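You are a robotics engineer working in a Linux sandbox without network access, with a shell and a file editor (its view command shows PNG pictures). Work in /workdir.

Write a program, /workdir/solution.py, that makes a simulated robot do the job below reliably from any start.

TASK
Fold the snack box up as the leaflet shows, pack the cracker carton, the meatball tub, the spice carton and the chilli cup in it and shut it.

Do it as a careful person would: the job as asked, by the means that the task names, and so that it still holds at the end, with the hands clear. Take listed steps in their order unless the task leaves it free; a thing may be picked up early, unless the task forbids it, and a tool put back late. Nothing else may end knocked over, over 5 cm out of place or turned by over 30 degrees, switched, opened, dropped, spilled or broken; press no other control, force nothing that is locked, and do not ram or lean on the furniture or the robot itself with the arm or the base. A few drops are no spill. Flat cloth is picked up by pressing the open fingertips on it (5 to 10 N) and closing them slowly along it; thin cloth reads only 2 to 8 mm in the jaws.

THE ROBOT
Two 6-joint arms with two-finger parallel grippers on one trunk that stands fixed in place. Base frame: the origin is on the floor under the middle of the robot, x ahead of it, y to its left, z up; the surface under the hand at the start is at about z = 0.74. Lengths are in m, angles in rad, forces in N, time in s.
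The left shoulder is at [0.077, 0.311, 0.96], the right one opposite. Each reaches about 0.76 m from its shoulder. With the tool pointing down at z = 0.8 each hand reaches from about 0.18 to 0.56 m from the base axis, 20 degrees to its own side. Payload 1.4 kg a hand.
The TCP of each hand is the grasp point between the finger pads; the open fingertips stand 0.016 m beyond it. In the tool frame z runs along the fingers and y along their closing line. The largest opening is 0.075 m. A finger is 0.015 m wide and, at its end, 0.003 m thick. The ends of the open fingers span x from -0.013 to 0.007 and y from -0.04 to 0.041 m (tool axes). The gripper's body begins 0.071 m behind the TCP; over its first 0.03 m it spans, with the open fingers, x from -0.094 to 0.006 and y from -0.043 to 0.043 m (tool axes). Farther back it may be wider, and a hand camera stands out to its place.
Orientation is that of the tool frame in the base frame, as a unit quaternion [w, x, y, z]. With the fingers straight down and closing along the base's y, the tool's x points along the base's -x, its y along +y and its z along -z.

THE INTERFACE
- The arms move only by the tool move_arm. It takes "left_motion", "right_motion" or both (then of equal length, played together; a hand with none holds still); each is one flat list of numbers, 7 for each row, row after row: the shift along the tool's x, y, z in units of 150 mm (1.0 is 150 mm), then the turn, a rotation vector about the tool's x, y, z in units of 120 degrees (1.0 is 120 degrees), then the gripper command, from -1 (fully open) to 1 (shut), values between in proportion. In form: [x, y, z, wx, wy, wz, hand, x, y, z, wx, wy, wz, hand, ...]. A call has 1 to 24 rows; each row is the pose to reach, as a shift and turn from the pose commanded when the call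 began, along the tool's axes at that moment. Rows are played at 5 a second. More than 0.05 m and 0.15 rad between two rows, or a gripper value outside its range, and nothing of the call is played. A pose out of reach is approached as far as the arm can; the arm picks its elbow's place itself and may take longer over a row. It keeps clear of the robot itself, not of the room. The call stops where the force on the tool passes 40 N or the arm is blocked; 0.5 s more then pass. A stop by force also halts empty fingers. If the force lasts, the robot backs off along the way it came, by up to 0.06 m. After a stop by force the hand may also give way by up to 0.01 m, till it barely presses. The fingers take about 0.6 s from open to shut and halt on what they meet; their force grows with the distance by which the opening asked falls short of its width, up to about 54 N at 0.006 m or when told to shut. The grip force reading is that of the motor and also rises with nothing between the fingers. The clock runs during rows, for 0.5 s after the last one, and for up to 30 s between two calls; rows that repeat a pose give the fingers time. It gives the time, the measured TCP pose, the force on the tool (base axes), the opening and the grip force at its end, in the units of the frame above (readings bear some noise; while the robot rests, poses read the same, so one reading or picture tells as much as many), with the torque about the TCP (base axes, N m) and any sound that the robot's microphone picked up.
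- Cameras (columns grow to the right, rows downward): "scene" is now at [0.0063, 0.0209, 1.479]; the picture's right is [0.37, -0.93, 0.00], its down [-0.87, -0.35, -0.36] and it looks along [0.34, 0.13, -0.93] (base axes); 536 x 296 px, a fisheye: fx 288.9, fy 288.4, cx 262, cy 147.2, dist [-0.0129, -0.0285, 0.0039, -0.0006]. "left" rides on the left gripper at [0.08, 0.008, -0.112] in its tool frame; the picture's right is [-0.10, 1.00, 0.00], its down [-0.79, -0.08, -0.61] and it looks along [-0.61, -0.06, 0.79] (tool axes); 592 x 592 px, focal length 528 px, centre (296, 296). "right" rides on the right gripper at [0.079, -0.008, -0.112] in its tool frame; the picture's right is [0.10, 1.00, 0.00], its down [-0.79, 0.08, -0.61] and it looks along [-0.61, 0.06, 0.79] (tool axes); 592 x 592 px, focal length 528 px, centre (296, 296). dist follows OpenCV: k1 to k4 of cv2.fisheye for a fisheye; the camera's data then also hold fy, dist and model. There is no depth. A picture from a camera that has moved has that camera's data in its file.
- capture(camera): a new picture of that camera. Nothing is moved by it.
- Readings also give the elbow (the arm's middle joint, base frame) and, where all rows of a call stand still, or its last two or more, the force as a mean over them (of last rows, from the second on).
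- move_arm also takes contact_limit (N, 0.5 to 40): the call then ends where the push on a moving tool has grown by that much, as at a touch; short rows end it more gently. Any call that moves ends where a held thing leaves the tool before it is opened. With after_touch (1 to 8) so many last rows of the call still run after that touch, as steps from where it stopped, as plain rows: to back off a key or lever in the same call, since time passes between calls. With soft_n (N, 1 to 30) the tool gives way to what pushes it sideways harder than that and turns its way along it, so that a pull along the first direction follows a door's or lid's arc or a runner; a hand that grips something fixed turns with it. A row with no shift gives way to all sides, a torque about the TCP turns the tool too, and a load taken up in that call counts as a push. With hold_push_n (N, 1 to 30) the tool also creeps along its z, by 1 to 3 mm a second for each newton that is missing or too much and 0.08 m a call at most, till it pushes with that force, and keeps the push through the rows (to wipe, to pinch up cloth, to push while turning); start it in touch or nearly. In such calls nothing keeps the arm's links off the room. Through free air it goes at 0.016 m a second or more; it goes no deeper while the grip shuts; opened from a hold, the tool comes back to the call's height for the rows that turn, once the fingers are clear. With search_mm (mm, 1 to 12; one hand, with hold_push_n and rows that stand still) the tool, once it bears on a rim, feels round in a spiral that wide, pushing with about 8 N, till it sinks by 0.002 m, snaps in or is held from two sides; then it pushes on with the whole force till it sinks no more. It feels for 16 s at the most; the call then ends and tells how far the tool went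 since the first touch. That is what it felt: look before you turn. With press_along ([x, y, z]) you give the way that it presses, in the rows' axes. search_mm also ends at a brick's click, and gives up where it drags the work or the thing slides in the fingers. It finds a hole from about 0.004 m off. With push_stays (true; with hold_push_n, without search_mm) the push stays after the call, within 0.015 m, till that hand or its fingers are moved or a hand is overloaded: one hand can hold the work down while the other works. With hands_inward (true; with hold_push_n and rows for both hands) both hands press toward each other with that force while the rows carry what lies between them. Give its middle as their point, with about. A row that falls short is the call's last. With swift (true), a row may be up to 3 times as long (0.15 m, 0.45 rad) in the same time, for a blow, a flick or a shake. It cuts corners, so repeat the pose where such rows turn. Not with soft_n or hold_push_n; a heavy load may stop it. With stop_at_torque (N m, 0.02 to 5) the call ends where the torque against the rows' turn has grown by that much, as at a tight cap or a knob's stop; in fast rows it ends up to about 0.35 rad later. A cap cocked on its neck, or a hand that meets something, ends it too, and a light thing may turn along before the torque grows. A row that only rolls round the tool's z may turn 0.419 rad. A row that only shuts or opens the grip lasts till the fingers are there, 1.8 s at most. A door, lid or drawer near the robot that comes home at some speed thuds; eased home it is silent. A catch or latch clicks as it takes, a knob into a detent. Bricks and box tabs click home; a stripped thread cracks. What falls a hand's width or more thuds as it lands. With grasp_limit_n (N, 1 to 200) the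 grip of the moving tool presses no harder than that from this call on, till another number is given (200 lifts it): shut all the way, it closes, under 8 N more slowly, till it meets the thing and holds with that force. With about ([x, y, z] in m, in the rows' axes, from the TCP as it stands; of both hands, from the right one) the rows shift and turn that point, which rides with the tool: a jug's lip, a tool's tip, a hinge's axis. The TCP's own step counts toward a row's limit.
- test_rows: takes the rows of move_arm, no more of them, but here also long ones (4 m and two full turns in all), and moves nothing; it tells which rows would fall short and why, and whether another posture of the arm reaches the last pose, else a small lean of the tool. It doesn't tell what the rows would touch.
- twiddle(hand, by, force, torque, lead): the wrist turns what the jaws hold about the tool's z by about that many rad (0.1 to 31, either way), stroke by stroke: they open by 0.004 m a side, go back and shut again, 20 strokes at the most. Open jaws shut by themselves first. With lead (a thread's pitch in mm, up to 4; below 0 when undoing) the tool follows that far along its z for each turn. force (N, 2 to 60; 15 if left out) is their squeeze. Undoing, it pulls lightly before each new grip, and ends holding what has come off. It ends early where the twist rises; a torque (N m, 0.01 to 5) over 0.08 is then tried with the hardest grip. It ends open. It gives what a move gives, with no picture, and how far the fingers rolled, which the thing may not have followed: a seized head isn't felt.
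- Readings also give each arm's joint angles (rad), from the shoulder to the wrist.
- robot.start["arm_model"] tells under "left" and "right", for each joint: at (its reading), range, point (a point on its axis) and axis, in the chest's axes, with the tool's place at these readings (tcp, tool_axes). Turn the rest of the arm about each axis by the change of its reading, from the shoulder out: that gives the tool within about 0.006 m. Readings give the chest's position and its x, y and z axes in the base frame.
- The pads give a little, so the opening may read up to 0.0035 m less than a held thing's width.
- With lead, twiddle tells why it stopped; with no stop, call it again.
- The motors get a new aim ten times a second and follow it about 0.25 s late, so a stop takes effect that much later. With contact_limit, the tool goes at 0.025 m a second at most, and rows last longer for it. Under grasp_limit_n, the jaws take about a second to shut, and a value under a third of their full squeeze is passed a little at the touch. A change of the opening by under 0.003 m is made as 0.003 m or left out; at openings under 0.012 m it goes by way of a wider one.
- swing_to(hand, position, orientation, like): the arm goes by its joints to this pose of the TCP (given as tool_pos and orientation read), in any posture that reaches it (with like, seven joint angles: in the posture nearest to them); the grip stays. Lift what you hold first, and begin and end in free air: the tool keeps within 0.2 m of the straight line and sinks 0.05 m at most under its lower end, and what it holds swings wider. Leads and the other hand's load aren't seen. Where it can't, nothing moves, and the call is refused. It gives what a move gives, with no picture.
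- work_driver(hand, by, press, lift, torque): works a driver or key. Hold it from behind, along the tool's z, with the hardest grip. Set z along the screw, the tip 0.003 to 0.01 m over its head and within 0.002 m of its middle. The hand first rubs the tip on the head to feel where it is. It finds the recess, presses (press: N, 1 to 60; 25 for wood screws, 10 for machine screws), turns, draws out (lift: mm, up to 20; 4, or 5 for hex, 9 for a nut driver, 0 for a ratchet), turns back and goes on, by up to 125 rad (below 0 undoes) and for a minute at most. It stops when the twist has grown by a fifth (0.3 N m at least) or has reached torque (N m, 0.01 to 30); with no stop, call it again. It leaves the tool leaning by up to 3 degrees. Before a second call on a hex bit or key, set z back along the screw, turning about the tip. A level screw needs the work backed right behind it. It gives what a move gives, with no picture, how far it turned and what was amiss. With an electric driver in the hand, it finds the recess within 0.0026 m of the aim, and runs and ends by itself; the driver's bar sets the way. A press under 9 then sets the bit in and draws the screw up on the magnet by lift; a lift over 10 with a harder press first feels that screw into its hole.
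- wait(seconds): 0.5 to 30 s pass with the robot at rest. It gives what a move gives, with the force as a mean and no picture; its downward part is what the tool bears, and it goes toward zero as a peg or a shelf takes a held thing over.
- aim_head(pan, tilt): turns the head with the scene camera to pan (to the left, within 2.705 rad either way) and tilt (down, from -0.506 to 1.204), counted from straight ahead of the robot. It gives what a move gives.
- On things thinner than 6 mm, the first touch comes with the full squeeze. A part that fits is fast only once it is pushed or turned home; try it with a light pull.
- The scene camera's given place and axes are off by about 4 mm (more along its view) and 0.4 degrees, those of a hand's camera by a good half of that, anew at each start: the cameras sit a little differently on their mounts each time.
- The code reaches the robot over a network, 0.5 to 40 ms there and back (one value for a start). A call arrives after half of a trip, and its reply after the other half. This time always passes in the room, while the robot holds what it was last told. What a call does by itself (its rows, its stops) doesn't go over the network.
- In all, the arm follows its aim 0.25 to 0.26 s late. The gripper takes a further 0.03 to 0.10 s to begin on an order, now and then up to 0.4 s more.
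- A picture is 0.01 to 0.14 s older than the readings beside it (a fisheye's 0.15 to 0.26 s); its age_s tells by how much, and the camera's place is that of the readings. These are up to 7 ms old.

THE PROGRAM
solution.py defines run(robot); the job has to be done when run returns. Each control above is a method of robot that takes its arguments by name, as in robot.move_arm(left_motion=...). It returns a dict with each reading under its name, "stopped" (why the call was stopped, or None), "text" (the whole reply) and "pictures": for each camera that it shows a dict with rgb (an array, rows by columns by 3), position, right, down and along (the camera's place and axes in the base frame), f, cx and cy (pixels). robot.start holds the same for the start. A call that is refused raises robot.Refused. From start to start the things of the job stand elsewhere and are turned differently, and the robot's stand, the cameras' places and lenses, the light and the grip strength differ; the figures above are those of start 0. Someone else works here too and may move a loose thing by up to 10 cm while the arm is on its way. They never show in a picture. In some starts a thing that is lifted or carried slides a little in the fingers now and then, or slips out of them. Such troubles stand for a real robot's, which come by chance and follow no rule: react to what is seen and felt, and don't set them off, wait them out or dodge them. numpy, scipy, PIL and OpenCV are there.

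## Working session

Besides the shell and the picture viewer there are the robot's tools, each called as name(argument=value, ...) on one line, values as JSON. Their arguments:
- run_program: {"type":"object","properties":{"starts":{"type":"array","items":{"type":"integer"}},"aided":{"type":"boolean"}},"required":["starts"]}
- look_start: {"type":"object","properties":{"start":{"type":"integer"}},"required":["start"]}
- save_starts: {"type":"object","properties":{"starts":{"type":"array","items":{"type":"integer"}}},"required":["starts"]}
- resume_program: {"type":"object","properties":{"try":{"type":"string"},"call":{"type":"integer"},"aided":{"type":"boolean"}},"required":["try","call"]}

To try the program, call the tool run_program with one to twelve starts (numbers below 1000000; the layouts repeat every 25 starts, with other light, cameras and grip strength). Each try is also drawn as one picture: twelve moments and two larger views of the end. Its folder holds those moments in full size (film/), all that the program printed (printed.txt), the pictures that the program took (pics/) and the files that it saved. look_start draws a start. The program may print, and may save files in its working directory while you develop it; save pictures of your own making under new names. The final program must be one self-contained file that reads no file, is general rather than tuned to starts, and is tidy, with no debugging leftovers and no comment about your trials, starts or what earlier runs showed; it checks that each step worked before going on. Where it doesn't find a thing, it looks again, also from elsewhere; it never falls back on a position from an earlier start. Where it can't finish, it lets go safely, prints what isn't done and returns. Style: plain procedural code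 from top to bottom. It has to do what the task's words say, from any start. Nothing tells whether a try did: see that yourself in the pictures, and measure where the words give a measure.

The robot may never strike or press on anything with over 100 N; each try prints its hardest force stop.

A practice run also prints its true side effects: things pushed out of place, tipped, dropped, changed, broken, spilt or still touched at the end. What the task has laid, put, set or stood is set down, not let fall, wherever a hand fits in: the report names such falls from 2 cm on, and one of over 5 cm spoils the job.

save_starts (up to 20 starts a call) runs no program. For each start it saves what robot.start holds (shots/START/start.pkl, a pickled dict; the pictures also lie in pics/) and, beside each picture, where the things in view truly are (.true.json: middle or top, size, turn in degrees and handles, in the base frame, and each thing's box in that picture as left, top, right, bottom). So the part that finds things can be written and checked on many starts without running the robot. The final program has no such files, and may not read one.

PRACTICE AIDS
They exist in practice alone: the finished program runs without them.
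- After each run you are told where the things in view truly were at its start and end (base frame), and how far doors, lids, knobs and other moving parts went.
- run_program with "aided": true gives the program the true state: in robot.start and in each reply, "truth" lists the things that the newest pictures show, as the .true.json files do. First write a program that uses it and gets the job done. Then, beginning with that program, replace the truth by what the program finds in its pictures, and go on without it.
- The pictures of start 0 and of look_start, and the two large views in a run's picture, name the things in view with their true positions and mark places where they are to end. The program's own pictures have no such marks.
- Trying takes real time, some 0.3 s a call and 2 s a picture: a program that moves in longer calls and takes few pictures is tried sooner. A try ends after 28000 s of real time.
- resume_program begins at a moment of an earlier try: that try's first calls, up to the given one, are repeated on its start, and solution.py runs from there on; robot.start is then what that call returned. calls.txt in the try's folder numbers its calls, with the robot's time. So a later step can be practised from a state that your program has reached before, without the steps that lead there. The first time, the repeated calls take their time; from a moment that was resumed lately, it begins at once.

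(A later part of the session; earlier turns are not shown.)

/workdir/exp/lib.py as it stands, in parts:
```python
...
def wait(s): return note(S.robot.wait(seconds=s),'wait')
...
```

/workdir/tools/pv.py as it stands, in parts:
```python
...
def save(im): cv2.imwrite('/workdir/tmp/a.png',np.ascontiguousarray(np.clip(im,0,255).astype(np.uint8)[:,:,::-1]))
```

```bash
cd /workdir && cat src/a_arm.py
```

```text
"""Fold the snack box as its leaflet shows, pack the four goods in it and shut it.

Lengths are in mm, angles in degrees (joint angles in rad), forces in N.
The box frame has its origin under the middle of the box's base, y toward the front wall and z up.
"""
import re

import cv2
import numpy as np
from scipy.ndimage import binary_fill_holes
from scipy.spatial import KDTree
from scipy.spatial.transform import Rotation

HANDS = ("left", "right")
OTHER = {"left": "right", "right": "left"}

# All that is known so far, filled in as the job goes on:
#   robot, reply, clicks        the robot, its last readings and how many clicks it has heard
#   aim, sent, sense, lag       for each arm: where it is to be, its command, which way each joint last went and its drag
#   errors, mount, lens         for each camera: how far it and its arm are off, its seat on the hand and its lens
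#   box, angles, seen           the box's place (x, y, yaw), its creases' angles and the edges that the head saw of it
#   edge, board, things, goods  the table's edge, the board's outline, points to keep clear of and the goods' places
#   calibrated, looks, stage, seated, home   how far the work has got
S = {}


class Trouble(Exception):
    """A step that could not be done."""


# ------------------------------------------------------------------ frames

X, Y, Z = np.eye(3)


def vec(*values):
    return np.array(values, float)


def unit(v):
    return v / np.maximum(np.linalg.norm(v, axis=-1, keepdims=True), 1e-9)


def spin(rotvec):
    return cv2.Rodrigues(np.array(rotvec, float))[0]


def unspin(matrix):
    return Rotation.from_matrix(matrix).as_rotvec()


def rot(axis, degrees):
    return spin(np.radians(degrees) * np.asarray(axis, float))


def heading(degrees):
    return vec(np.cos(np.radians(degrees)), np.sin(np.radians(degrees)), 0)


def bearing(v):
    return np.degrees(np.arctan2(v[1], v[0]))


def wrap(degrees, period=360):
    return (degrees + period / 2) % period - period / 2


# ------------------------------------------------------------------ arm model

SIDE = {"left": 1, "right": -1}
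JOINT_LOW = vec(-2.57, -1.52, 0.35, -1.52, 0.05, -2.04)
JOINT_HIGH = vec(3.0, 2.04, 3.04, 1.52, 3.09, 2.04)
JOINT_POINTS = vec([60, 0, -40.9], [80, 0, 0], [80, 0, 264], [325, 0, 324], [399, 0, 324], [434.4, 0, 324])
LINK_MASS = vec(0, 1.47, 0.98, 0.47, 0.40, 0.6)
LINK_MIDDLE = vec([60, 0, 0], [80, 0, 130], [200, 0, 320], [380, 0, 375], [400, 0, 324], [480, 0, 315])
STIFFNESS = vec(80, 80, 80, 10, 10, 10)  # N m per rad
USUAL_LAG = np.radians([0.2, 0.65, 0.45, 0.45, 0.45, 0.4])  # by which friction holds a joint back
MOST_SHIFT = 84  # with its command much farther off than this, the arm counts as blocked
DOWN = np.diag([-1.0, 1, -1])
FINGER_END = 16  # beyond the TCP
OPEN = 75


def shoulder(hand):
    return vec(60, 300 * SIDE[hand], 960)


def links(hand, q):
    """Joint points, joint axes, link frames, TCP and tool axes at these joint angles."""
    s = SIDE[hand]
    turn, shift = np.eye(3), vec(0, 300 * s, 960)
    points, axes, frames = [], [], []
    for point, axis, angle in zip(JOINT_POINTS, (-s * Z, Y, Y, Y, s * Z, -s * X), q - vec(0, 0, 1, 0, 1, 0) * np.pi / 2):
        points.append(turn @ point + shift)
        axes.append(turn @ axis)
        turn = turn @ spin(axis * angle)
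        shift = points[-1] - turn @ point
        frames.append((turn, shift))
    return np.array(points), np.array(axes), frames, turn @ vec(565.4, 0, 280) + shift, turn @ rot(Y, 90)


def joints_at(hand, tcp, axes):
    """Joint angles for a tool pose; the elbow comes out straight where the pose is too far away."""
    s = SIDE[hand]
    wrist = tcp - axes @ vec(44, 0, 166.4) - shoulder(hand)
    yaw = np.arctan2(wrist[1], wrist[0])
    local = spin(-yaw * Z) @ axes
    sway = np.arcsin(np.clip(local[1, 2], -1, 1))
    pitch = (np.arctan2(-local[2, 2], local[0, 2]) + np.pi / 2) % (2 * np.pi) - np.pi / 2
    out, up = np.hypot(*wrist[:2]) - 20 - 74 * np.cos(pitch), wrist[2] + 74 * np.sin(pitch)
    far, upper, fore = np.hypot(out, up), 264, np.hypot(245, 60)
    elbow = np.pi - np.arccos(np.clip((upper**2 + fore**2 - far**2) / (2 * upper * fore), -1, 1)) + np.arctan2(60, 245)
    lift = np.arctan2(out, up) - np.arccos(np.clip((upper**2 + far**2 - fore**2) / (2 * upper * far), -1, 1))
    rest = (spin(pitch * Y) @ spin(sway * Z)).T @ local
    roll = np.arctan2(rest[2, 1], rest[1, 1])
    return vec(-s * yaw, lift, elbow, pitch - lift - elbow + np.pi / 2, np.pi / 2 + s * sway, -s * roll)


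def weight_torques(hand, q):
    points, axes, frames, _, _ = links(hand, q)
    middles = np.array([turn @ middle + shift for (turn, shift), middle in zip(frames, LINK_MIDDLE)])
    return vec(*[axes[j] @ np.cross(LINK_MASS[j:] @ (middles[j:] - points[j]), -0.00981 * Z) for j in range(6)])


def true_pose(hand, q, errors=None):
    """Where the tool truly is. errors: joint offsets, joint flex, the base's shift and turn."""
    e = S["errors"][hand] if errors is None else errors
    tcp, axes = links(hand, q + e[0:6] + e[6:12] * weight_torques(hand, q))[3:]
    tilt = spin(e[15:18])
    return shoulder(hand) + tilt @ (tcp - shoulder(hand)) + e[12:15], tilt @ axes


def true_joints(hand, tcp, axes):
    """The joint readings at which the tool truly has this pose."""
    e = S["errors"][hand]
    back = spin(-e[15:18])
    q = joints_at(hand, shoulder(hand) + back @ (tcp - e[12:15] - shoulder(hand)), back @ axes) - e[0:6]
    return q - e[6:12] * weight_torques(hand, q)


# ------------------------------------------------------------------ moving
#
# An aim tells where a fingertip is to be: the middle between the fingertips (finger 0), or the
# inner edge of the one on the tool's +y or -y side (finger 1 or -1), and with what force it pushes.
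# The jaws are told to shut by squeeze beyond the width that they are expected to have.


def aim(tip, axes, width=0, finger=0, force=(0, 0, 0), squeeze=0):
    return {"tip": vec(*tip), "axes": axes, "width": width, "finger": finger, "force": vec(*force), "squeeze": squeeze}


def tip_offset(width, finger):
    return vec(0, finger * width / 2, FINGER_END)


def tcp_of(goal):
    return goal["tip"] - goal["axes"] @ tip_offset(goal["width"], goal["finger"])


def joints_for(hand, goal):
    return true_joints(hand, tcp_of(goal), goal["axes"])


def spare(hand, goal):
    """How far (rad) the arm stays from its limits at this aim."""
    q = joints_for(hand, goal)
    return min((q - JOINT_LOW).min(), (JOINT_HIGH - q).min(), (q[2] - JOINT_LOW[2]) / 2)


def read_pose(hand):
    w, *xyz = S["reply"][hand + "_orientation"]
    return 1000 * vec(*S["reply"][hand + "_tool_pos"]), Rotation.from_quat([*xyz, w]).as_matrix()


def read_joints(hand):
    return joints_at(hand, *read_pose(hand))


def read_width(hand):
    return 1000 * S["reply"][hand + "_gripper_width"]


def read_tip(hand, finger=0):
    tcp, axes = true_pose(hand, read_joints(hand))
    return tcp + axes @ tip_offset(read_width(hand), finger)


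def leverage(hand, q, width, finger):
    """Joint torques per newton at the fingertip."""
    points, axes, _, tcp, tool = links(hand, q)
    return np.cross(axes, tcp + tool @ tip_offset(width, finger) - points) / 1000


def read_push(hand, finger=0):
    """The force that the fingertip exerts, from how far the soft joints trail their command."""
    q, trust = read_joints(hand), vec(1, 0.7, 1, 8, 8, 8)
    torques = STIFFNESS * (joints_at(hand, *S["sent"][hand]) - S["sense"][hand] * S["lag"][hand] - q)
    return np.linalg.lstsq(leverage(hand, q, read_width(hand), finger) * trust[:, None], torques * trust, rcond=None)[0]


def call(name, **arguments):
    """Use one of the robot's controls and keep its readings."""
    try:
        reply = getattr(S["robot"], name)(**arguments)
    except S["robot"].Refused as refusal:
        raise Trouble(name + " was refused: " + str(refusal)) from refusal
    if "left_tool_pos" in reply:
        S["reply"] = reply
        S["clicks"] += "".join(re.findall(r"heard:.*", reply["text"])).count("click")
    return reply


def adopt(hand, width):
    """Make the pose at which the arm stands its command."""
    S["sent"][hand], S["sense"][hand] = read_pose(hand), np.zeros(6)
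    tcp, axes = true_pose(hand, read_joints(hand))
    S["aim"][hand] = aim(tcp + FINGER_END * axes[:, 2], axes, width)
    try:
        call("swing_to", hand=hand, position=S["reply"][hand + "_tool_pos"], orientation=S["reply"][hand + "_orientation"])
    except Trouble:
        pass


def steps(start, goals, step, turn):
    """The aims from start through the goals, at most step and turn apart."""
    way = []
    for goal in goals:
        first = tcp_of(start) + start["axes"] @ tip_offset(start["width"], goal["finger"])
        about = unspin(start["axes"].T @ goal["axes"])
        far = max(np.linalg.norm(goal["tip"] - first), np.linalg.norm(tcp_of(goal) - tcp_of(start)))
        pushed = np.linalg.norm(goal["force"] - start["force"])
        count = int(np.ceil(max(far / step, np.degrees(np.linalg.norm(about)) / turn, pushed / 5, 0.01) - 1e-3))
        for t in np.arange(1, count + 1) / count:
            way.append(aim(first + t * (goal["tip"] - first), start["axes"] @ spin(t * about),
                           start["width"] + t * (goal["width"] - start["width"]), goal["finger"],
                           start["force"] + t * (goal["force"] - start["force"]), goal["squeeze"]))
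        start = goal
    return way


def nearest_joints(hand, goal):
    """Joint angles for an aim; where the wrist is at its end, the fingertip keeps its place and the tool its lean less."""
    q = joints_for(hand, goal)
    while ((q < JOINT_LOW) | (q > JOINT_HIGH))[3:].any():
        q[3:] += np.clip(np.clip(q, JOINT_LOW + 1e-3, JOINT_HIGH - 1e-3) - q, -0.03, 0.03)[3:]
        tcp, axes = true_pose(hand, q)
        miss = goal["tip"] - tcp - axes @ tip_offset(goal["width"], goal["finger"])
        q[:3] += np.linalg.lstsq(1000 * leverage(hand, q, goal["width"], goal["finger"])[:3].T, miss, rcond=0.1)[0]
    return q


def commands(hand, way):
    """Tool poses to command along the way, led on by what friction and the wanted force take from the joints."""
    poses, before = [], read_joints(hand)
    most = MOST_SHIFT - np.clip(np.linalg.norm(true_pose(hand, before)[0] - tcp_of(S["aim"][hand])) - 5, 0, 30)
    for goal in way:
        q = nearest_joints(hand, goal)
        S["sense"][hand] = np.clip(S["sense"][hand] + (q - before) / vec(1, 1, 1, 2, 2, 2) / 0.0006, -1, 1)
        load = leverage(hand, q, goal["width"], goal["finger"]) @ goal["force"] / STIFFNESS
        load /= max(1, np.linalg.norm(links(hand, q + load)[3] - links(hand, q)[3]) / most)
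        while abs(load).max() > 0.005 and trunk_room(hand, q + load, goal["width"]) < 12:
            load *= 0.9
        poses.append(links(hand, np.clip(q + S["sense"][hand] * S["lag"][hand] + load, JOINT_LOW, JOINT_HIGH))[3:])
        before = q
    return poses


def play(ways, persist=3, **options):
    """Take one or both hands along ways of equal length; up to persist times they go on after a slip in the jaws."""
    poses = {hand: [S["sent"][hand]] + commands(hand, way) for hand, way in ways.items()}
    rows, places = [], []
    for i in range(len(next(iter(ways.values())))):
        legs = {hand: (p[i + 1][0] - p[i][0], unspin(p[i][1].T @ p[i + 1][1])) for hand, p in poses.items()}
        count = 1 + int(max(max(np.linalg.norm(shift) / 48, np.linalg.norm(about) / 0.145) for shift, about in legs.values()))
        for t in np.arange(1, count + 1) / count:
            places.append(i)
            rows.append({hand: (poses[hand][i][0] + t * shift, poses[hand][i][1] @ spin(t * about), ways[hand][i])
                         for hand, (shift, about) in legs.items()})
    for first in range(0, len(rows), 24):
        motions = {hand + "_motion": [] for hand in ways}
        for row in rows[first:first + 24]:
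            for hand, (tcp, axes, goal) in row.items():
                origin, frame = S["sent"][hand]
                grip = np.clip(1 - 2 * (goal["width"] - goal["squeeze"]) / OPEN, -1, 1)
                shift, turn = (tcp - origin) @ frame / 150, np.degrees(unspin(frame.T @ axes)) / 120
                motions[hand + "_motion"] += vec(*shift, *turn, grip).tolist()
        reply = call("move_arm", **motions, **options)
        stopped = reply["stopped"] or ("out of reach" if "out of reach" in reply["text"] else None)
        if stopped:
            where = re.search(r"stopped in row (\d+)", reply["text"])
            last = first + (int(where[1]) if where else len(rows[first:first + 24])) - 1
            recover({hand: goal for hand, (_, _, goal) in rows[min(last, len(rows) - 1)].items()})
            if persist and "left the tool" in reply["text"]:
                return play({hand: way[places[min(last, len(rows) - 1)]:] for hand, way in ways.items()}, persist - 1, **options)
            raise Trouble("the " + " or ".join(ways) + " arm stopped: " + stopped)
        for hand, (tcp, axes, goal) in row.items():
            S["sent"][hand], S["aim"][hand] = (tcp, axes), goal


def recover(reached):
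    """A stop takes the load off both hands; the one that had no part in it bears on again."""
    bearing_on = {hand: [goal] for hand, goal in S["aim"].items() if hand not in reached and goal["force"].any()}
    for hand in HANDS:
        goal = reached.get(hand, S["aim"][hand])
        adopt(hand, goal["width"] - goal["squeeze"])
    if bearing_on:
        play(bearing_on)


def move(hand, goals, step=25, turn=5.5, rest=0, **options):
    way = steps(S["aim"][hand], goals, step, turn)
    play({hand: way + way[-1:] * rest}, **options)


def set_jaws(hand, width):
    move(hand, [dict(S["aim"][hand], width=width, squeeze=0)], rest=2)


def backed(goal, by, **changes):
    """The aim drawn back along the fingers."""
    return dict(goal, tip=goal["tip"] - by * goal["axes"][:, 2], **changes)


def across(v, goal):
    """What is left of v beside the direction in which the aim pushes."""
    return v - unit(goal["force"]) * (v @ unit(goal["force"]))


def work(ways, firm=6, close=2):
    """Take the soft arms along their ways against what they meet, step by step.

    Each hand pushes as its aim says and, across that, with up to firm more to keep to its way.
    """
    for left in range(len(next(iter(ways.values()))), 0, -1):
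        goals = {hand: way[-left] for hand, way in ways.items()}
        for _ in range(4):
            extra = {hand: across(read_push(hand, goal["finger"]), goal) for hand, goal in goals.items()}
            play({hand: [dict(goal, force=goal["force"] + unit(extra[hand]) * min(firm, np.linalg.norm(extra[hand])))]
                  for hand, goal in goals.items()})
            miss = max(np.linalg.norm(across(read_tip(hand, goal["finger"]) - goal["tip"], goal)) for hand, goal in goals.items())
            if miss < (close if left == 1 else 6):
                break
        S["aim"].update(goals)
        if miss > 14:
            raise Trouble("something is in the " + " or ".join(ways) + " hand's way")


def braced(hand, way):
    """Ways for both hands; the other one stays where it holds the box and takes up half of this one's level push."""
    holding = S["aim"][OTHER[hand]]
    own = holding.get("own force", holding["force"])
    return {hand: way, OTHER[hand]: [{**holding, "own force": own, "force": own - goal["force"] * [0.5, 0.5, 0]} for goal in way]}


def shove(hand, goals, most, close=4):
    """Push along each aim's force, harder and harder till the fingertip gets there."""
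    need = np.linalg.norm(goals[0]["force"])
    for goal in goals:
        along = unit(goal["force"])
        for _ in range(4):
            play(braced(hand, [dict(goal, force=need * along)]))
            miss = (goal["tip"] - read_tip(hand, goal["finger"])) @ along
            need = np.clip(need + 0.2 * miss, 0.01, most)
            if miss < close:
                break
        if miss > 14:
            raise Trouble("what the " + hand + " hand pushes does not give way")


def lean(toward, by, roll=0):
    """Tool axes with the gripper's body leant toward a bearing; at roll 0 the +y finger is on that side."""
    return rot(Z, toward) @ rot(Y, by) @ rot(Z, roll - 90) @ DOWN


def begin(robot):
    """Note how the cameras sit on the hands and take the arms over as they stand."""
    S.update(robot=robot, reply=robot.start, clicks=0, sent={}, aim={}, mount={}, lens={}, things={}, goods={})
    S.update(calibrated=False, looks=0, stage=None, seated=False, home=False)
    S["errors"] = {"left": USUAL_ERRORS.copy(), "right": USUAL_ERRORS.copy(), "scene": np.zeros(24)}
    for hand in HANDS:
        (place, axes), (tcp, tool) = picture_pose(robot.start["pictures"][hand]), read_pose(hand)
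        S["mount"][hand] = (place - tcp) @ tool, tool.T @ axes
        S["lens"][hand] = {key: robot.start["pictures"][hand][key] for key in ("f", "cx", "cy")}
    S["lag"] = {hand: USUAL_LAG.copy() for hand in HANDS}
    S["sense"] = {hand: np.zeros(6) for hand in HANDS}
    for hand in HANDS:
        adopt(hand, OPEN)
```

```bash
cd /workdir && cat src/k_job.py && cat exp2/dev.py && cat tmp/stub.py && ls runs/112_start60 && ls runs/112_start60/pics | tail -60 | head -60
```

```text
# ------------------------------------------------------------------ the job

# For each stage of the work: between which places (x, y, yaw) the box is to stand, and how far it then reaches toward the board.
STATIONS = {"near side": ((385, -255, -5), (410, -215, 5), 225), "far side": ((360, -255, -5), (400, -215, 5), 225),
            "roll": ((355, -215, -5), (390, -185, 5), 118), "back": ((355, -235, -5), (390, -195, 5), 105),
            "far wing": ((363, -215, -23), (387, -185, -13), 105), "near wing": ((413, -205, -8), (437, -175, 2), 105),
            "packing": ((360, -175, -3), (385, -145, 10), 97), "shutting": ((345, -205, -8), (415, -130, 14), 85)}


def station(stage):
    """The limits of the box's place at a stage of the work: in the hands' reach, on the table, clear of board and leaflet."""
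    low, high = np.array(STATIONS[stage][:2], float)
    high[1] = min(high[1], S["board"][:, 1].min() - STATIONS[stage][2])
    low[1] = min(low[1], high[1] - 25)
    if stage == "near side":
        low[0] = max(low[0], S["edge"] + 162)
        high[0] = low[0] + 28
    high[0] = np.clip(S["things"]["leaflet"][:, 0].min() - 160, low[0] + 16, high[0])
    return low, high


def free_hands():
    """Let go with both hands, last with the one that holds the box down."""
    for hand in sorted(HANDS, key=lambda hand: -S["aim"][hand]["force"][2]):
        try:
            let_go(hand)
        except Trouble as trouble:
            print("While letting go:", trouble)


def attempt(panels, step, *arguments):
    """Do a step that moves the box or these panels, free the hands if it goes wrong, and see what came of it."""
    before = dict(S["angles"])
    try:
        step(*arguments)
    except Trouble as trouble:
        print("Trying again:", trouble)
        free_hands()
    look([name for name in CREASES if name in panels or abs(S["angles"][name] - before[name]) > 10], before)


def bring_to(stage):
    """Move the box till it stands where this stage wants it; each try allows for what the last one missed."""
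    low, high = station(stage)
    target = middle = (low + high) / 2
    for tries in range(7):
        leeway = max(4 * (stage == S["stage"]), tries) * vec(3, 3, 1)
        if (S["box"] > low - leeway).all() and (S["box"] < high + leeway).all():
            S["stage"] = stage
            return
        attempt([], shift_box, target)
        miss = target - S["box"]
        target = middle + 0.7 * miss * (abs(miss) < (25, 25, 8)).all()
    raise Trouble("the box could not be moved to where it can be worked on")


def fold(panel, least, stage, step, *arguments):
    """Repeat a step till the panel stands at the least angle."""
    for _ in range(4):
        if S["angles"][panel] < least:
            if stage:
                bring_to(stage)
            attempt([panel], step, *arguments)
    if S["angles"][panel] < least:
        raise Trouble("the " + panel + " does not stay folded")


def learn_hands(count):
    """Calibrate both hands on the flat blank, and once more if the blank was moved meanwhile."""
    for _ in range(4):
        find_box([S["angles"]])
        was, errors = S["box"], {camera: known.copy() for camera, known in S["errors"].items()}
        try:
            for hand in HANDS:
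                calibrate(hand, count)
                park()
            find_box([S["angles"]])
            if (abs(S["box"] - was) < (2.5, 2.5, 1)).all():
                S["calibrated"] = True
                return
        except Trouble as trouble:
            print("Trying again:", trouble)
        S["errors"] = errors
    raise Trouble("the hands' cameras could not be calibrated")


def get_ready():
    survey()
    learn_hands(6)
    bring_to("near side")
    learn_hands(11)


def fold_wings(least):
    for end in ENDS:
        fold(end + " wing", 42, end + " wing", turn_wing, end)
        fold(end + " wing", least, end + " wing", flatten_wing, end)


def fold_sides(slack=0):
    for end in ("near", "far"):
        fold(end + " side", 13, end + " side", lift_side, end)
        fold(end + " side", 70 - slack, end + " side", raise_side, end)
    for end in ENDS:
        fold(end + " front ear", 68 - slack, "far side", turn_front_ear, end)


def fold_up():
    """The leaflet's steps, in its order, up to the open box."""
    fold_sides()
    for _ in range(8):
        if not is_rolled():
            fold_sides(15)
        if S["angles"]["front wall"] < 30:
            bring_to("far side")
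            attempt(["front wall"], raise_front_wall)
        elif not (is_rolled() and S["seated"]):
            bring_to("roll")
            attempt(ROLLED, reseat_tabs if is_rolled() else roll_front_wall)
    if not is_rolled():
        raise Trouble("the front wall does not stay rolled")
    S["angles"].update({end + panel: 90 for end in ENDS for panel in (" side", " front ear")})
    for end in ENDS:
        fold(end + " back ear", 60, "back", turn_back_ear, end)
        fold(end + " back ear", 84, "back", flatten_back_ear, end)
    fold("back wall", 15, "back", raise_back_wall)
    fold("lid", 28, "back", raise_lid)
    fold_wings(87)
    fold("flap", 45, "near wing", turn_flap)


def pack(name):
    """Bring a good into the box, unless it is seen there already."""
    for tries in range(6):
        locate(name)
        if is_packed(name):
            return
        try:
            if tries < 5:
                transfer(name)
        except Trouble as trouble:
            print("Trying again:", trouble)
            free_hands()
            look()
            bring_to("packing")
    raise Trouble("the " + name + " is not in the box")


def pack_goods():
    """Pack the goods one by one, then see that they all still stand as they should."""
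    bring_to("packing")
    find_goods()
    for name in [*GOODS, *GOODS]:
        pack(name)


def shut_box():
    """Shut the lid and see that it is down and stays so."""
    for _ in range(5):
        if S["angles"]["back wall"] < 65:
            fold_wings(84)
            bring_to("shutting")
        fold("flap", 40, None, turn_flap)
        S["home"] = False
        attempt(SHUT, press_lid if is_shut() else shut_lid)
        if S["home"] and is_shut() and lid_covers_goods():
            return
    raise Trouble("the lid does not stay shut")


def run(robot):
    """Do the job stage by stage; where that can't be done, let go and tell what is left."""
    to_do = {"finding the box": get_ready, "folding it up": fold_up, "packing the goods": pack_goods, "shutting it": shut_box}
    try:
        begin(robot)
        for stage in list(to_do):
            to_do[stage]()
            del to_do[stage]
        print("The box is folded, packed and shut.")
        park()
    except Exception as trouble:
        free_hands()
        print("Stopped because", trouble, "- not done:", ", ".join(to_do) or "parking the arms")
"""dev harness: loads src/*.py into one namespace, logs calls with the truth, saves state after every look"""
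import sys,glob,pickle,copy,traceback,time,os
for _f in sorted(glob.glob('/workdir/src/*.py')): exec(compile(open(_f).read(),_f,'exec'),globals())
np.set_printoptions(precision=1,suppress=True,linewidth=200)
D={}
NM={'Sf':'far side','Sn':'near side','Eff':'far front ear','Efn':'near front ear','FW':'front wall','WT':'wall top','IW':'inner wall','Ebf':'far back ear','Ebn':'near back ear','BW':'back wall','L':'lid','Wf':'far wing','Wn':'near wing','LF':'flap'}
AB={v:k for k,v in NM.items()}
SH={'right side':'Sn','left side':'Sf','right front ear':'Efn','left front ear':'Eff','right back ear':'Ebn','left back ear':'Ebf','front wall':'FW','wall top':'WT','inner wall':'IW','back wall':'BW','lid':'L','lid flap':'LF','right lid wing':'Wn','left lid wing':'Wf'}
def true_angles(T=None): T=T or D['truth']; return {NM[v]:T['snack box '+k]['now'] for k,v in SH.items() if 'snack box '+k in T}
def true_box(T=None): b=(T or D['truth'])['snack box']; return vec(b['centre'][0]*1000,b['centre'][1]*1000,wrap(b['yaw']-180))
def where():
    return '>'.join(f'{f.name}:{f.lineno}' for f in traceback.extract_stack() if '/src/' in f.filename and f.name not in('move','play','run','attempt','fold','fold_up','call','get_ready'))
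def state(T=None):
    T=T or D['truth']
    if 'snack box' not in T: return ''
    A=true_angles(T); return ' '.join(f'{k}={A[v]:.0f}' for k,v in NM.items() if abs(A.get(v,0))>0.6)+' box %.0f %.0f y%.0f'%tuple(true_box(T))+' z%.0f t%s'%(T['snack box']['centre'][2]*1000-741,T['snack box']['tilt'])
_call=call
def call(name,**a):
    r=_call(name,**a); D['n']+=1
    for t in r.get('truth',[]): D['truth'][t['name']]=t
    e={k:v for k,v in r.items() if k not in('pictures','arm_model','truth','text')}; e.update(n=D['n'],name=name,truth=dict(D['truth']),where=where(),sent0=dict(S.get('sent',{})),args=a)
    if name=='move_arm':
        try: e['hands']={h:(to_box(read_tip(h)),to_box(read_tip(h,1)),to_box(read_tip(h,-1)),read_width(h),r[h+'_grasp_force']) for h in HANDS}; e['moved']=[h for h in HANDS if h+'_motion' in a]
        except KeyError: pass
    if name=='capture': D['last']=r['pictures'][a['camera']]
    D['log'].append(e)
    if name in('move_arm','swing_to','wait'):
        for l in r['text'].split('\n'):
            if l and not l.startswith(('left_','right_','chest','head','time_s','left joints','right joints','truth','stops so far')): print('\n  >>',D['n'],e['where'],l[:110])
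    return r
_play=play
def play(ways,*a,**k):
    _play(ways,*a,**k)
    if D['log']: D['log'][-1]['push']={h:(read_push(h,S['aim'][h]['finger'])@rot(Z,S['box'][2]),to_box(S['aim'][h]['tip']),S['aim'][h]['finger']) for h in HANDS}
def plain(): return copy.deepcopy({k:v for k,v in S.items() if k not in('robot','reply')})
def mark(tag=''):
    D['marks'][D['n']]=(plain(),{k:v for k,v in S['reply'].items() if k not in('pictures','text','truth')},dict(D['truth']),D['fold'])
def pack_view(v): return dict(camera=v['camera'],picture=dict(v['lens'],rgb=cv2.imencode('.png',v['lens']['rgb'])[1]),clear=np.packbits(v['clear']))
_fit=fit_box
def fit_box(views,doubtful):
    s=plain(); ok=_fit(views,doubtful)
    if not os.environ.get('DRY'): pickle.dump((s,[pack_view(v) for v in views],doubtful,dict(D['truth'])),open('fit%03d.pkl'%D['n'],'wb'))
    if not ok: print('  fit not borne out',len(views),support(views),[(AB[n],support(views,rims_of(family(n)))) for n in doubtful])
    return ok
_look=look
def look(doubtful=(),before=None):
    t=time.time()
    try: _look(doubtful,before)
    except Trouble as e:
        if not D['truth'] or not D['cheat']: raise
        print('  LOOK FAILED',e)
    if D['truth']:
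        A=true_angles(); err={AB[n]:round(S['angles'][n]-A[n]) for n in A if abs(S['angles'][n]-A[n])>3}
        off=S['box']-true_box()-(S.get('gauge',0))
        print(D['n'],'t=%.0f'%S['reply']['time_s'],state(),'| off',off,err or '','%.0fs'%(time.time()-t))
        if D['cheat'] and S['calibrated']:
            S['angles'].update({n:A[n] for n in A if abs(S['angles'][n]-A[n])>6})
            if (abs(off)>[8,8,3]).any(): print('  CHEAT pose'); S['box']=true_box()+S.get('gauge',0)
    else: print(D['n'],'t=%.0f'%S['reply']['time_s'],' '.join(f"{k}={S['angles'][v]:.0f}" for k,v in NM.items() if abs(S['angles'][v])>2),'box',S['box'])
    mark()
_cal=calibrate
def calibrate(h,c):
    t=time.time(); v=_cal(h,c); e=S['errors'][h]
    if D['truth']: S['gauge']=S['box']-true_box()
    print(D['n'],'cal',h,len(v),support(v),'joints',np.degrees(e[:6]),'base',e[12:15],'lag',np.degrees(S['lag'][h]).round(2),'nudge %.2f'%np.std([x['nudge'][:3] for x in v]),'%.0fs'%(time.time()-t))
_survey=survey
def survey():
    _survey(); L=S['things']['leaflet']; print(D['n'],'survey edge',S['edge'],'board low %.0f'%S['board'][:,1].min(),'leaflet',L[0,:2],L[-41,:2],'box',S['box'],state()); mark()
_attempt=attempt
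def attempt(panels,step,*a):
    key=(step.__name__,str(a)); D['tries'][key]=D['tries'].get(key,0)+1
    if step.__name__ not in('shift_box',) and D['tries'][key]>D['most']: raise Trouble('dev: too many tries of %s'%(key,))
    print('#',D['n'],step.__name__,*[np.round(x) if isinstance(x,np.ndarray) else x for x in a],end=' '); return _attempt(panels,step,*a)
_fold=fold
def fold(panel,*a):
    D['fold']+=1
    if D['stop'] and D['stop']==a[2].__name__: raise Trouble('dev stop')
    if S['angles']['inner wall']<90 or 'front' not in panel: _fold(panel,*a)
def good_truth(name): t=D['truth'].get(name); return vec(1000*t['centre'][0],1000*t['centre'][1],t['yaw']),round(t['foot_top_z'][0]*1000-740),t['tilt']
_sight=sight
def sight(view,name,near,reach,*a):
    p=_sight(view,name,near,reach,*a); s=match_good(view,name,p,3,floor_at(p),[p[2]])[1] if p is not None else match_good(view,name,near,reach,floor_at(near),range(0,360,10))[1]
    o=''
    if name in D['truth']:
        t,z,tilt=good_truth(name); o='z%d t%s '%(z,tilt)
        if p is not None: e=p-t-S.get('gauge',0); e[2]=wrap(e[2])*(not is_round(name)); o+='err %s'%e
    print(D['n'],'sight',name[:3],'%.2f'%s,o,'' if p is None or floor_at(p)!=CARD else 'in box %s'%to_box(vec(*p[:2],0))[:2]); return p
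_pack=pack
def pack(name):
    _pack(name); mark(); print(D['n'],'t=%.0f'%S['reply']['time_s'],'packed',name)
def go(robot,at=None,cheat=True,stop=None,body=None,most=2):
    if not os.environ.get('DRY'): sys.stdout=open('log.txt','w',buffering=1)
    D.update(n=0,log=[],truth={},marks={},fold=0,first=0,cheat=cheat,stop=stop,tries={},most=most); t=time.time(); g=globals()
    for x in robot.start.get('truth',[]): D['truth'][x['name']]=x
    if at:
        D['marks']={k:v for k,v in pickle.load(open(glob.glob(f'/workdir/runs/{at[0]}*')[0]+'/marks.pkl','rb')).items() if k<=at[1]}
        s,r,D['truth'],D['first']=copy.deepcopy(D['marks'][at[1]]); D['n']=at[1]
        g['begin']=lambda robot:(S.update(goods={}),S.update(s),S.update(robot=robot,reply=robot.start if 'left_tool_pos' in robot.start else r))
        if D['first']: g['get_ready']=lambda:None
    try:
        if body: begin(robot); body()
        else: run(robot)
    except Exception as e: print('FAIL',e,'' if isinstance(e,Trouble) else traceback.format_exc()[-900:])
    finally:
        print('END',D['n'],'t=%.0f'%S['reply']['time_s'],'real %.0fs'%(time.time()-t),state())
        pickle.dump(D['marks'],open('marks.pkl','wb')); pickle.dump(D['log'],open('log.pkl','wb'))
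_bip=box_in_place
def box_in_place():
    log=[]; g=globals(); sup=g['support']
    def spy(*a): r=sup(*a); log.append(r); return r
    g['support']=spy
    try: ok=_bip()
    finally: g['support']=sup
    off=(S['box']-true_box()-S.get('gauge',0)) if D['truth'] else 0
    D['log'][-1]['bip']=(ok,log,off)
    if not ok: print('  bip',log,off,end=' ')
    return ok
_lcg=lid_covers_goods
def lid_covers_goods():
    view=snap('scene'); v=sample(np.float32(card_mask(view)), project(view, from_box(np.moveaxis(np.mgrid[-75:76:5, -65:66:5, 53:54], 0, -1)[:, :, 0]))).mean()
    print(D['n'],'cover %.3f'%v); return _lcg()
import sys; sys.path.insert(0,'/workdir/exp2')
import dev
def run(robot): dev.go(robot,most=9,cheat=False)
calls.txt
film
film.png
pics
printed.txt
solution.py
766_scene.json
766_scene.png
770_right.json
770_right.png
772_right.json
772_right.png
775_scene.json
775_scene.png
778_left.json
778_left.png
781_left.json
781_left.png
789_scene.json
789_scene.png
792_right.json
792_right.png
794_right.json
794_right.png
798_left.json
798_left.png
801_left.json
801_left.png
809_scene.json
809_scene.png
812_right.json
812_right.png
814_right.json
814_right.png
817_left.json
817_left.png
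820_left.json
820_left.png
828_scene.json
828_scene.png
831_right.json
831_right.png
833_right.json
833_right.png
836_left.json
836_left.png
839_left.json
839_left.png
847_scene.json
847_scene.png
850_right.json
850_right.png
852_right.json
852_right.png
856_left.json
856_left.png
859_left.json
859_left.png
867_scene.json
867_scene.png
870_right.json
870_right.png
872_right.json
872_right.png
876_left.json
876_left.png
```

```bash
cd /workdir && ls runs/112_start60/pics/*.png | awk -F/ '{print $NF}' | tail -50 | tr '\n' ' '; grep -c . runs/112_start60/calls.txt; grep capture runs/112_start60/calls.txt | tail -40 | tr '\n' ';'; python3 -c "
from PIL import Image
ims=[Image.open('runs/112_start60/pics/%s.png'%n).convert('RGB') for n in ['778_left','781_left','798_left','801_left','817_left','820_left']]
W=Image.new('RGB',(592*3,592*2))
for i,m in enumerate(ims): W.paste(m,(592*(i//2),592*(i%2)))
W.save('tmp/a.png')"
```

```text
658_scene.png 666_scene.png 670_right.png 672_right.png 676_scene.png 680_scene.png 695_scene.png 698_right.png 701_right.png 705_scene.png 709_scene.png 722_scene.png 724_right.png 726_right.png 730_scene.png 733_scene.png 746_scene.png 750_right.png 753_right.png 758_scene.png 766_scene.png 770_right.png 772_right.png 775_scene.png 778_left.png 781_left.png 789_scene.png 792_right.png 794_right.png 798_left.png 801_left.png 809_scene.png 812_right.png 814_right.png 817_left.png 820_left.png 828_scene.png 831_right.png 833_right.png 836_left.png 839_left.png 847_scene.png 850_right.png 852_right.png 856_left.png 859_left.png 867_scene.png 870_right.png 872_right.png 876_left.png 841
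672 1428.6 s capture;685 1455.9 s capture;687 1462.7 s capture;689 1465.6 s capture;693 1476.5 s capture;696 1482.6 s capture;709 1507.8 s capture;713 1520.5 s capture;716 1528.2 s capture;721 1544.2 s capture;729 1559.0 s capture;733 1569.8 s capture;735 1573.8 s capture;738 1585.5 s capture;741 1592.9 s capture;744 1599.2 s capture;752 1614.0 s capture;755 1623.4 s capture;757 1626.7 s capture;761 1642.8 s capture;764 1648.8 s capture;772 1663.1 s capture;775 1676.9 s capture;777 1680.9 s capture;780 1692.4 s capture;783 1698.3 s capture;791 1712.7 s capture;794 1723.2 s capture;796 1726.7 s capture;799 1738.4 s capture;802 1744.6 s capture;810 1758.9 s capture;813 1769.3 s capture;815 1772.3 s capture;819 1786.5 s capture;822 1792.6 s capture;830 1807.1 s capture;833 1816.9 s capture;835 1821.2 s capture;839 1835.0 s capture;
```

View /workdir/tmp/a.png

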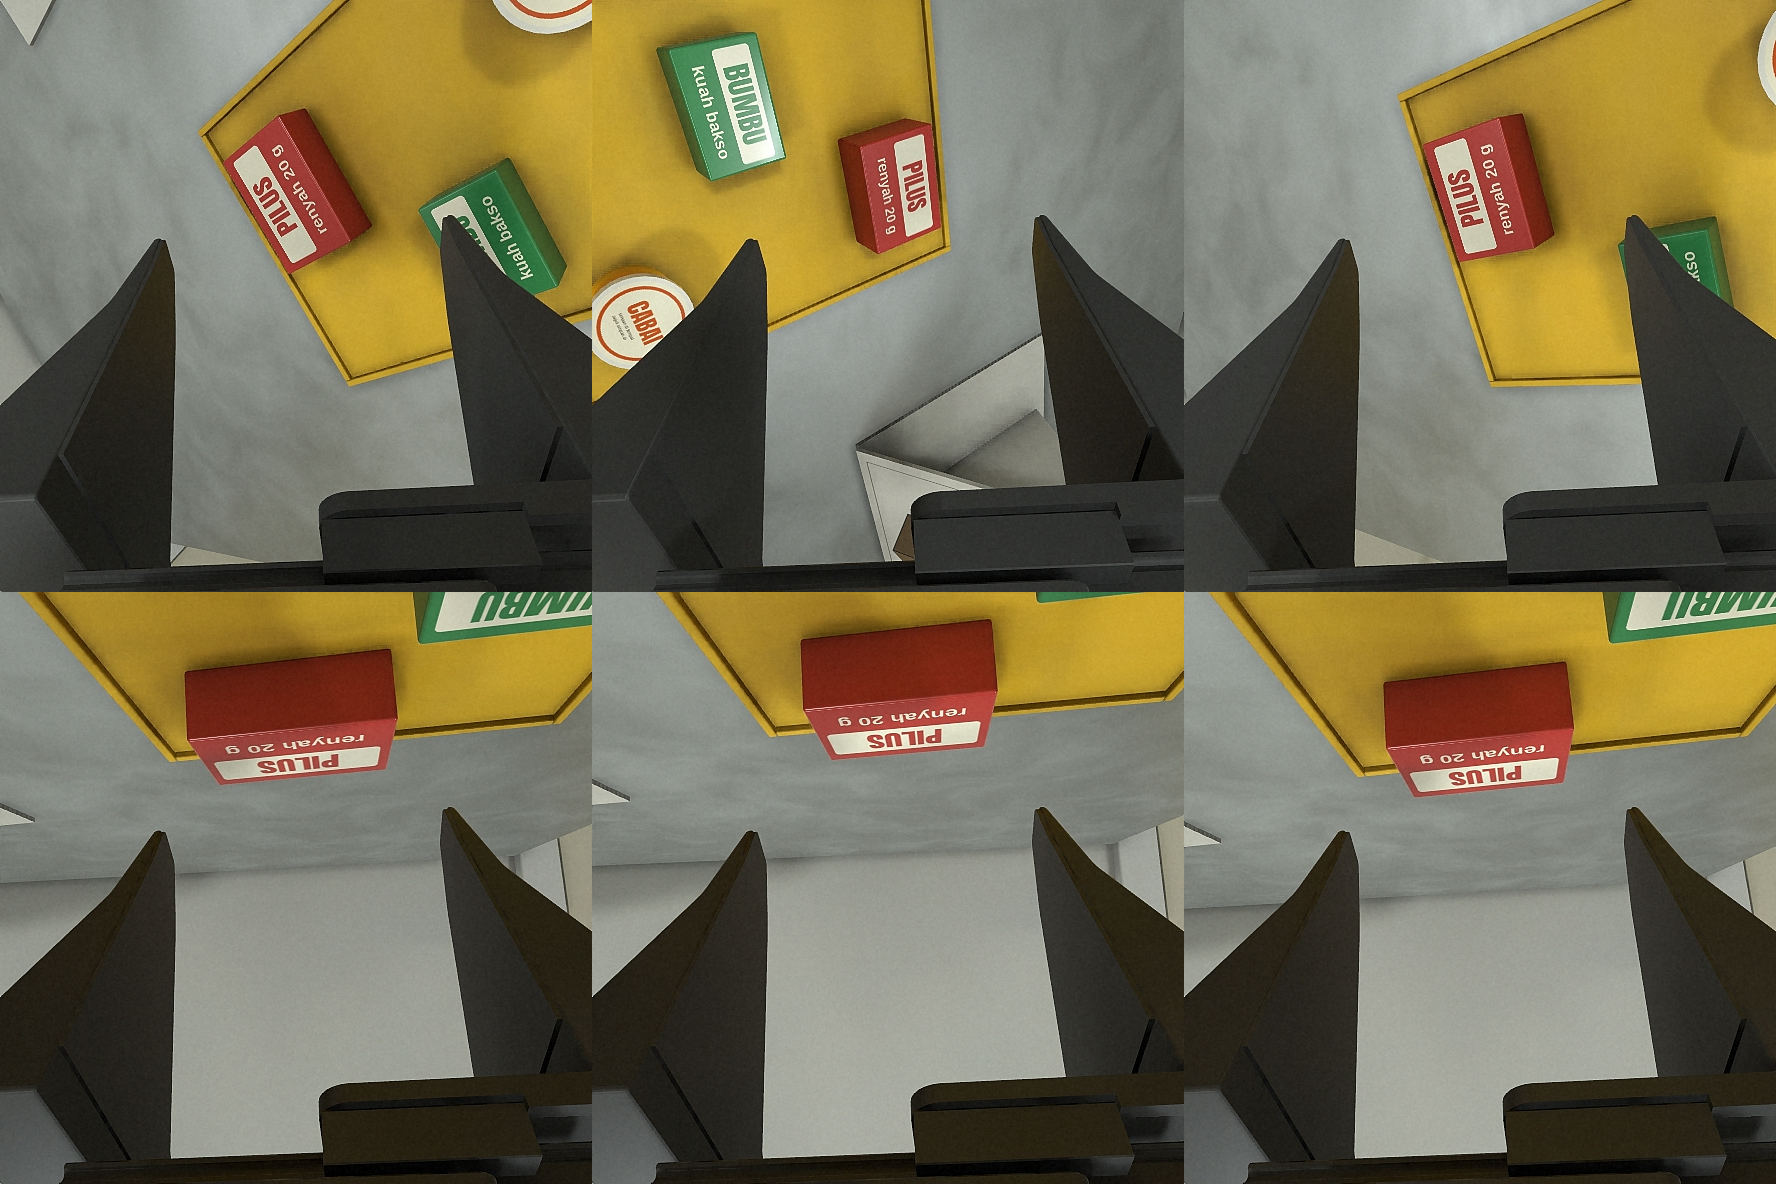

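```bash
cd /workdir && cat > solution.py <<'EOF'
def run(robot):
    s = robot.start
    print({k: v for k, v in s.items() if k.startswith('left') or k in ('stopped',)})
    print([t for t in s.get('truth', []) if 'crack' in t['name']])
    r = robot.capture(camera='left')
    print([t for t in r.get('truth', []) if 'crack' in t['name']])
    r = robot.capture(camera='scene')
    print([t for t in r.get('truth', []) if 'crack' in t['name']])
    r = robot.wait(seconds=0.5)
    print(r['text'][:600])
EOF
```

```text
(no output)
```

resume_program(try="112_start60", call=746, aided=true)

```text
start 60: the program ran to its end; ended at 1606 s after 3 calls; force stops 0; side effects: snack crackers broken; snack crackers is still touched; picture: runs/113_start60/film.png
truly, at the start (base frame, m): snack box middle [0.435, -0.17, 0.741], turned 175.0 degrees; cracker carton middle [0.682, 0.206, 0.761], turned -81.0 degrees; meatball tub middle [0.47, 0.232, 0.762], turned -81.0 degrees; spice carton middle [0.598, 0.253, 0.76], turned -81.0 degrees; chilli cup middle [0.547, 0.168, 0.761], turned -81.0 degrees; snack box right front ear middle [0.329, -0.053, 0.741], turned to -0.0 degrees (shut 90.0, open 0.0); snack box right side middle [0.319, -0.16, 0.741], turned to 0.0 degrees (shut 90.0, open 0.0); snack box front wall middle [0.444, -0.065, 0.741], turned to -0.0 degrees (shut 90.0, open 0.0); snack box wall top middle [0.447, -0.037, 0.741], turned to -0.0 degrees (shut 90.0, open 0.0); snack box inner wall middle [0.449, -0.009, 0.741], turned to 0.0 degrees (shut 90.0, open 0.0); snack box right back ear middle [0.309, -0.265, 0.741], turned to 0.0 degrees (shut 90.0, open 0.0); snack box back wall middle [0.425, -0.276, 0.741], turned to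 -0.0 degrees (shut 90.0, open 0.0); snack box left front ear middle [0.56, -0.074, 0.741], turned to -0.0 degrees (shut 90.0, open 0.0); snack box right lid wing middle [0.31, -0.37, 0.741], turned to 0.0 degrees (shut 90.0, open 0.0); snack box left side middle [0.55, -0.181, 0.741], turned to 0.0 degrees (shut 90.0, open 0.0); snack box lid middle [0.415, -0.377, 0.741], turned to 0.0 degrees (shut 90.0, open 0.0)
truly, at the end (base frame, m): snack box middle [0.384, -0.167, 0.742], turned -176.0 degrees; cracker carton middle [0.684, 0.206, 0.761], turned -80.0 degrees; snack box inside top [0.384, -0.169, 0.743], turned -176.0 degrees; meatball tub middle [0.47, 0.232, 0.762], turned -81.0 degrees; spice carton middle [0.598, 0.253, 0.76], turned -81.0 degrees; chilli cup middle [0.547, 0.168, 0.761], turned -81.0 degrees; goods board middle [0.575, 0.213, 0.746], turned -81.0 degrees; snack box lid flap middle [0.395, -0.347, 0.922], turned to 55.1 degrees (shut 90.0, open 0.0); snack box right lid wing middle [0.306, -0.314, 0.847], turned to 91.1 degrees (shut 90.0, open 0.0); snack box lid middle [0.393, -0.324, 0.836], turned to 32.9 degrees (shut 90.0, open 0.0); snack box leaflet middle [0.796, -0.174, 0.873], turned -80.0 degrees; snack box front wall middle [0.378, -0.086, 0.766], turned to 89.5 degrees (shut 90.0, open 0.0); snack box wall top middle [0.379, -0.089, 0.791], turned to 82.4 degrees (shut 90.0, open 0.0); snack box left side middle [0.475, -0.161, 0.766], turned to 90.8 degrees (shut 90.0, open 0.0); snack box left lid wing middle [0.479, -0.303, 0.847], turned to 89.9 degrees (shut 90.0, open 0.0); snack box right back ear middle [0.324, -0.249, 0.766], turned to 90.7 degrees (shut 90.0, open 0.0)
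truly, parts that move: snack box right front ear turns from 90 (shut) to 0 (open) degrees: -0 at the start, -12.8 to 114.8 on the way, 89.6 at the end; snack box right side turns from 90 (shut) to 0 (open) degrees: 0 at the start, 0 to 143 on the way, 88.9 at the end; snack box front wall turns from 90 (shut) to 0 (open) degrees: -0 at the start, -0.9 to 91.1 on the way, 89.5 at the end; snack box wall top turns from 90 (shut) to 0 (open) degrees: -0 at the start, -0.1 to 98 on the way, 82.4 at the end; snack box inner wall turns from 90 (shut) to 0 (open) degrees: 0 at the start, 0 to 106.7 on the way, 96.7 at the end; snack box right back ear turns from 90 (shut) to 0 (open) degrees: 0 at the start, -13 to 172 on the way, 90.7 at the end; snack box back wall turns from 90 (shut) to 0 (open) degrees: -0 at the start, -2.6 to 71.9 on the way, 31.3 at the end; snack box left front ear turns from 90 (shut) to 0 (open) degrees: -0 at the start, -12.8 to 115.1 on the way, 89.6 at the end
{'stopped': None, 'left_tool_pos': [0.6788, 0.2036, 0.7662], 'left_orientation': [0.357, -0.118, 0.926, 0.023], 'left_wrist_force': [-1.6, 0.4, 1.2], 'left_mean force': [-2.5, 0.58, 0.62], 'left_ft_torque': [0.01, 0.04, -0.02], 'left_gripper_width': 0.057, 'left_grasp_force': 0.4, 'left_joint angles': [0.197, 1.196, 0.0, 0.941, 0.312, 1.827, 0.358], 'left_elbow': [0.32, 0.2481, 1.0571], "left joints allow a turn about the tool's z of": [2.443, -1.745]}
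[{'name': 'cracker carton', 'centre': [0.684, 0.206, 0.761], 'size': [0.066, 0.044, 0.024], 'yaw': -80.0, 'tilt': 0, 'foot_top_z': [0.749, 0.773]}]
[{'name': 'cracker carton', 'centre': [0.684, 0.206, 0.761], 'size': [0.066, 0.044, 0.024], 'yaw': -80.0, 'tilt': 0, 'foot_top_z': [0.749, 0.773]}]
[{'name': 'cracker carton', 'centre': [0.684, 0.206, 0.761], 'size': [0.066, 0.044, 0.024], 'yaw': -80.0, 'tilt': 0, 'foot_top_z': [0.749, 0.773]}]
time_s: 1606.0
left_tool_pos: [0.6788, 0.2037, 0.7662]
left_orientation: [0.357, -0.118, 0.926, 0.023]
left_wrist_force: [0.6, -0.4, 0.6]
left_mean force: [-0.53, 0.11, 0.71]
left_ft_torque: [0.03, 0.09, -0.03]
left_gripper_width: 0.0575
left_grasp_force: 7.1
left_joint angles: [0.197, 1.196, 0.0, 0.941, 0.312, 1.827, 0.358]
left_elbow: [0.32, 0.2481, 1.0571]
right_tool_pos: [0.2109, -0.599, 0.9973]
right_orientation: [0.097, 0.546, 0.828, -0.084]
right_wrist_force: [2.3, -2.5, -0.5]
right_mean force: [1.42, -2.42, 1.25]
right_ft_torque: [0.02, 0.04, -0.01]
right_gripper_width: 0.0748
right_gr
```

```bash
cd /workdir && ls runs/113_start60/pics | tail -6 && python3 -c "
from PIL import Image
import glob
fs=sorted(glob.glob('runs/113_start60/pics/*.png'))[-2:]
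print(fs)
W=Image.new('RGB',(592+1072,592))
for f in fs:
    m=Image.open(f).convert('RGB')
    if 'left' in f: W.paste(m,(0,0))
    else: W.paste(m.resize((1072,592)),(592,0))
W.save('tmp/a.png')"; cat solution.py
```

```text
810_left.json
810_left.png
811_scene.json
811_scene.png
['runs/113_start60/pics/810_left.png', 'runs/113_start60/pics/811_scene.png']
def run(robot):
    s = robot.start
    print({k: v for k, v in s.items() if k.startswith('left') or k in ('stopped',)})
    print([t for t in s.get('truth', []) if 'crack' in t['name']])
    r = robot.capture(camera='left')
    print([t for t in r.get('truth', []) if 'crack' in t['name']])
    r = robot.capture(camera='scene')
    print([t for t in r.get('truth', []) if 'crack' in t['name']])
    r = robot.wait(seconds=0.5)
    print(r['text'][:600])
```

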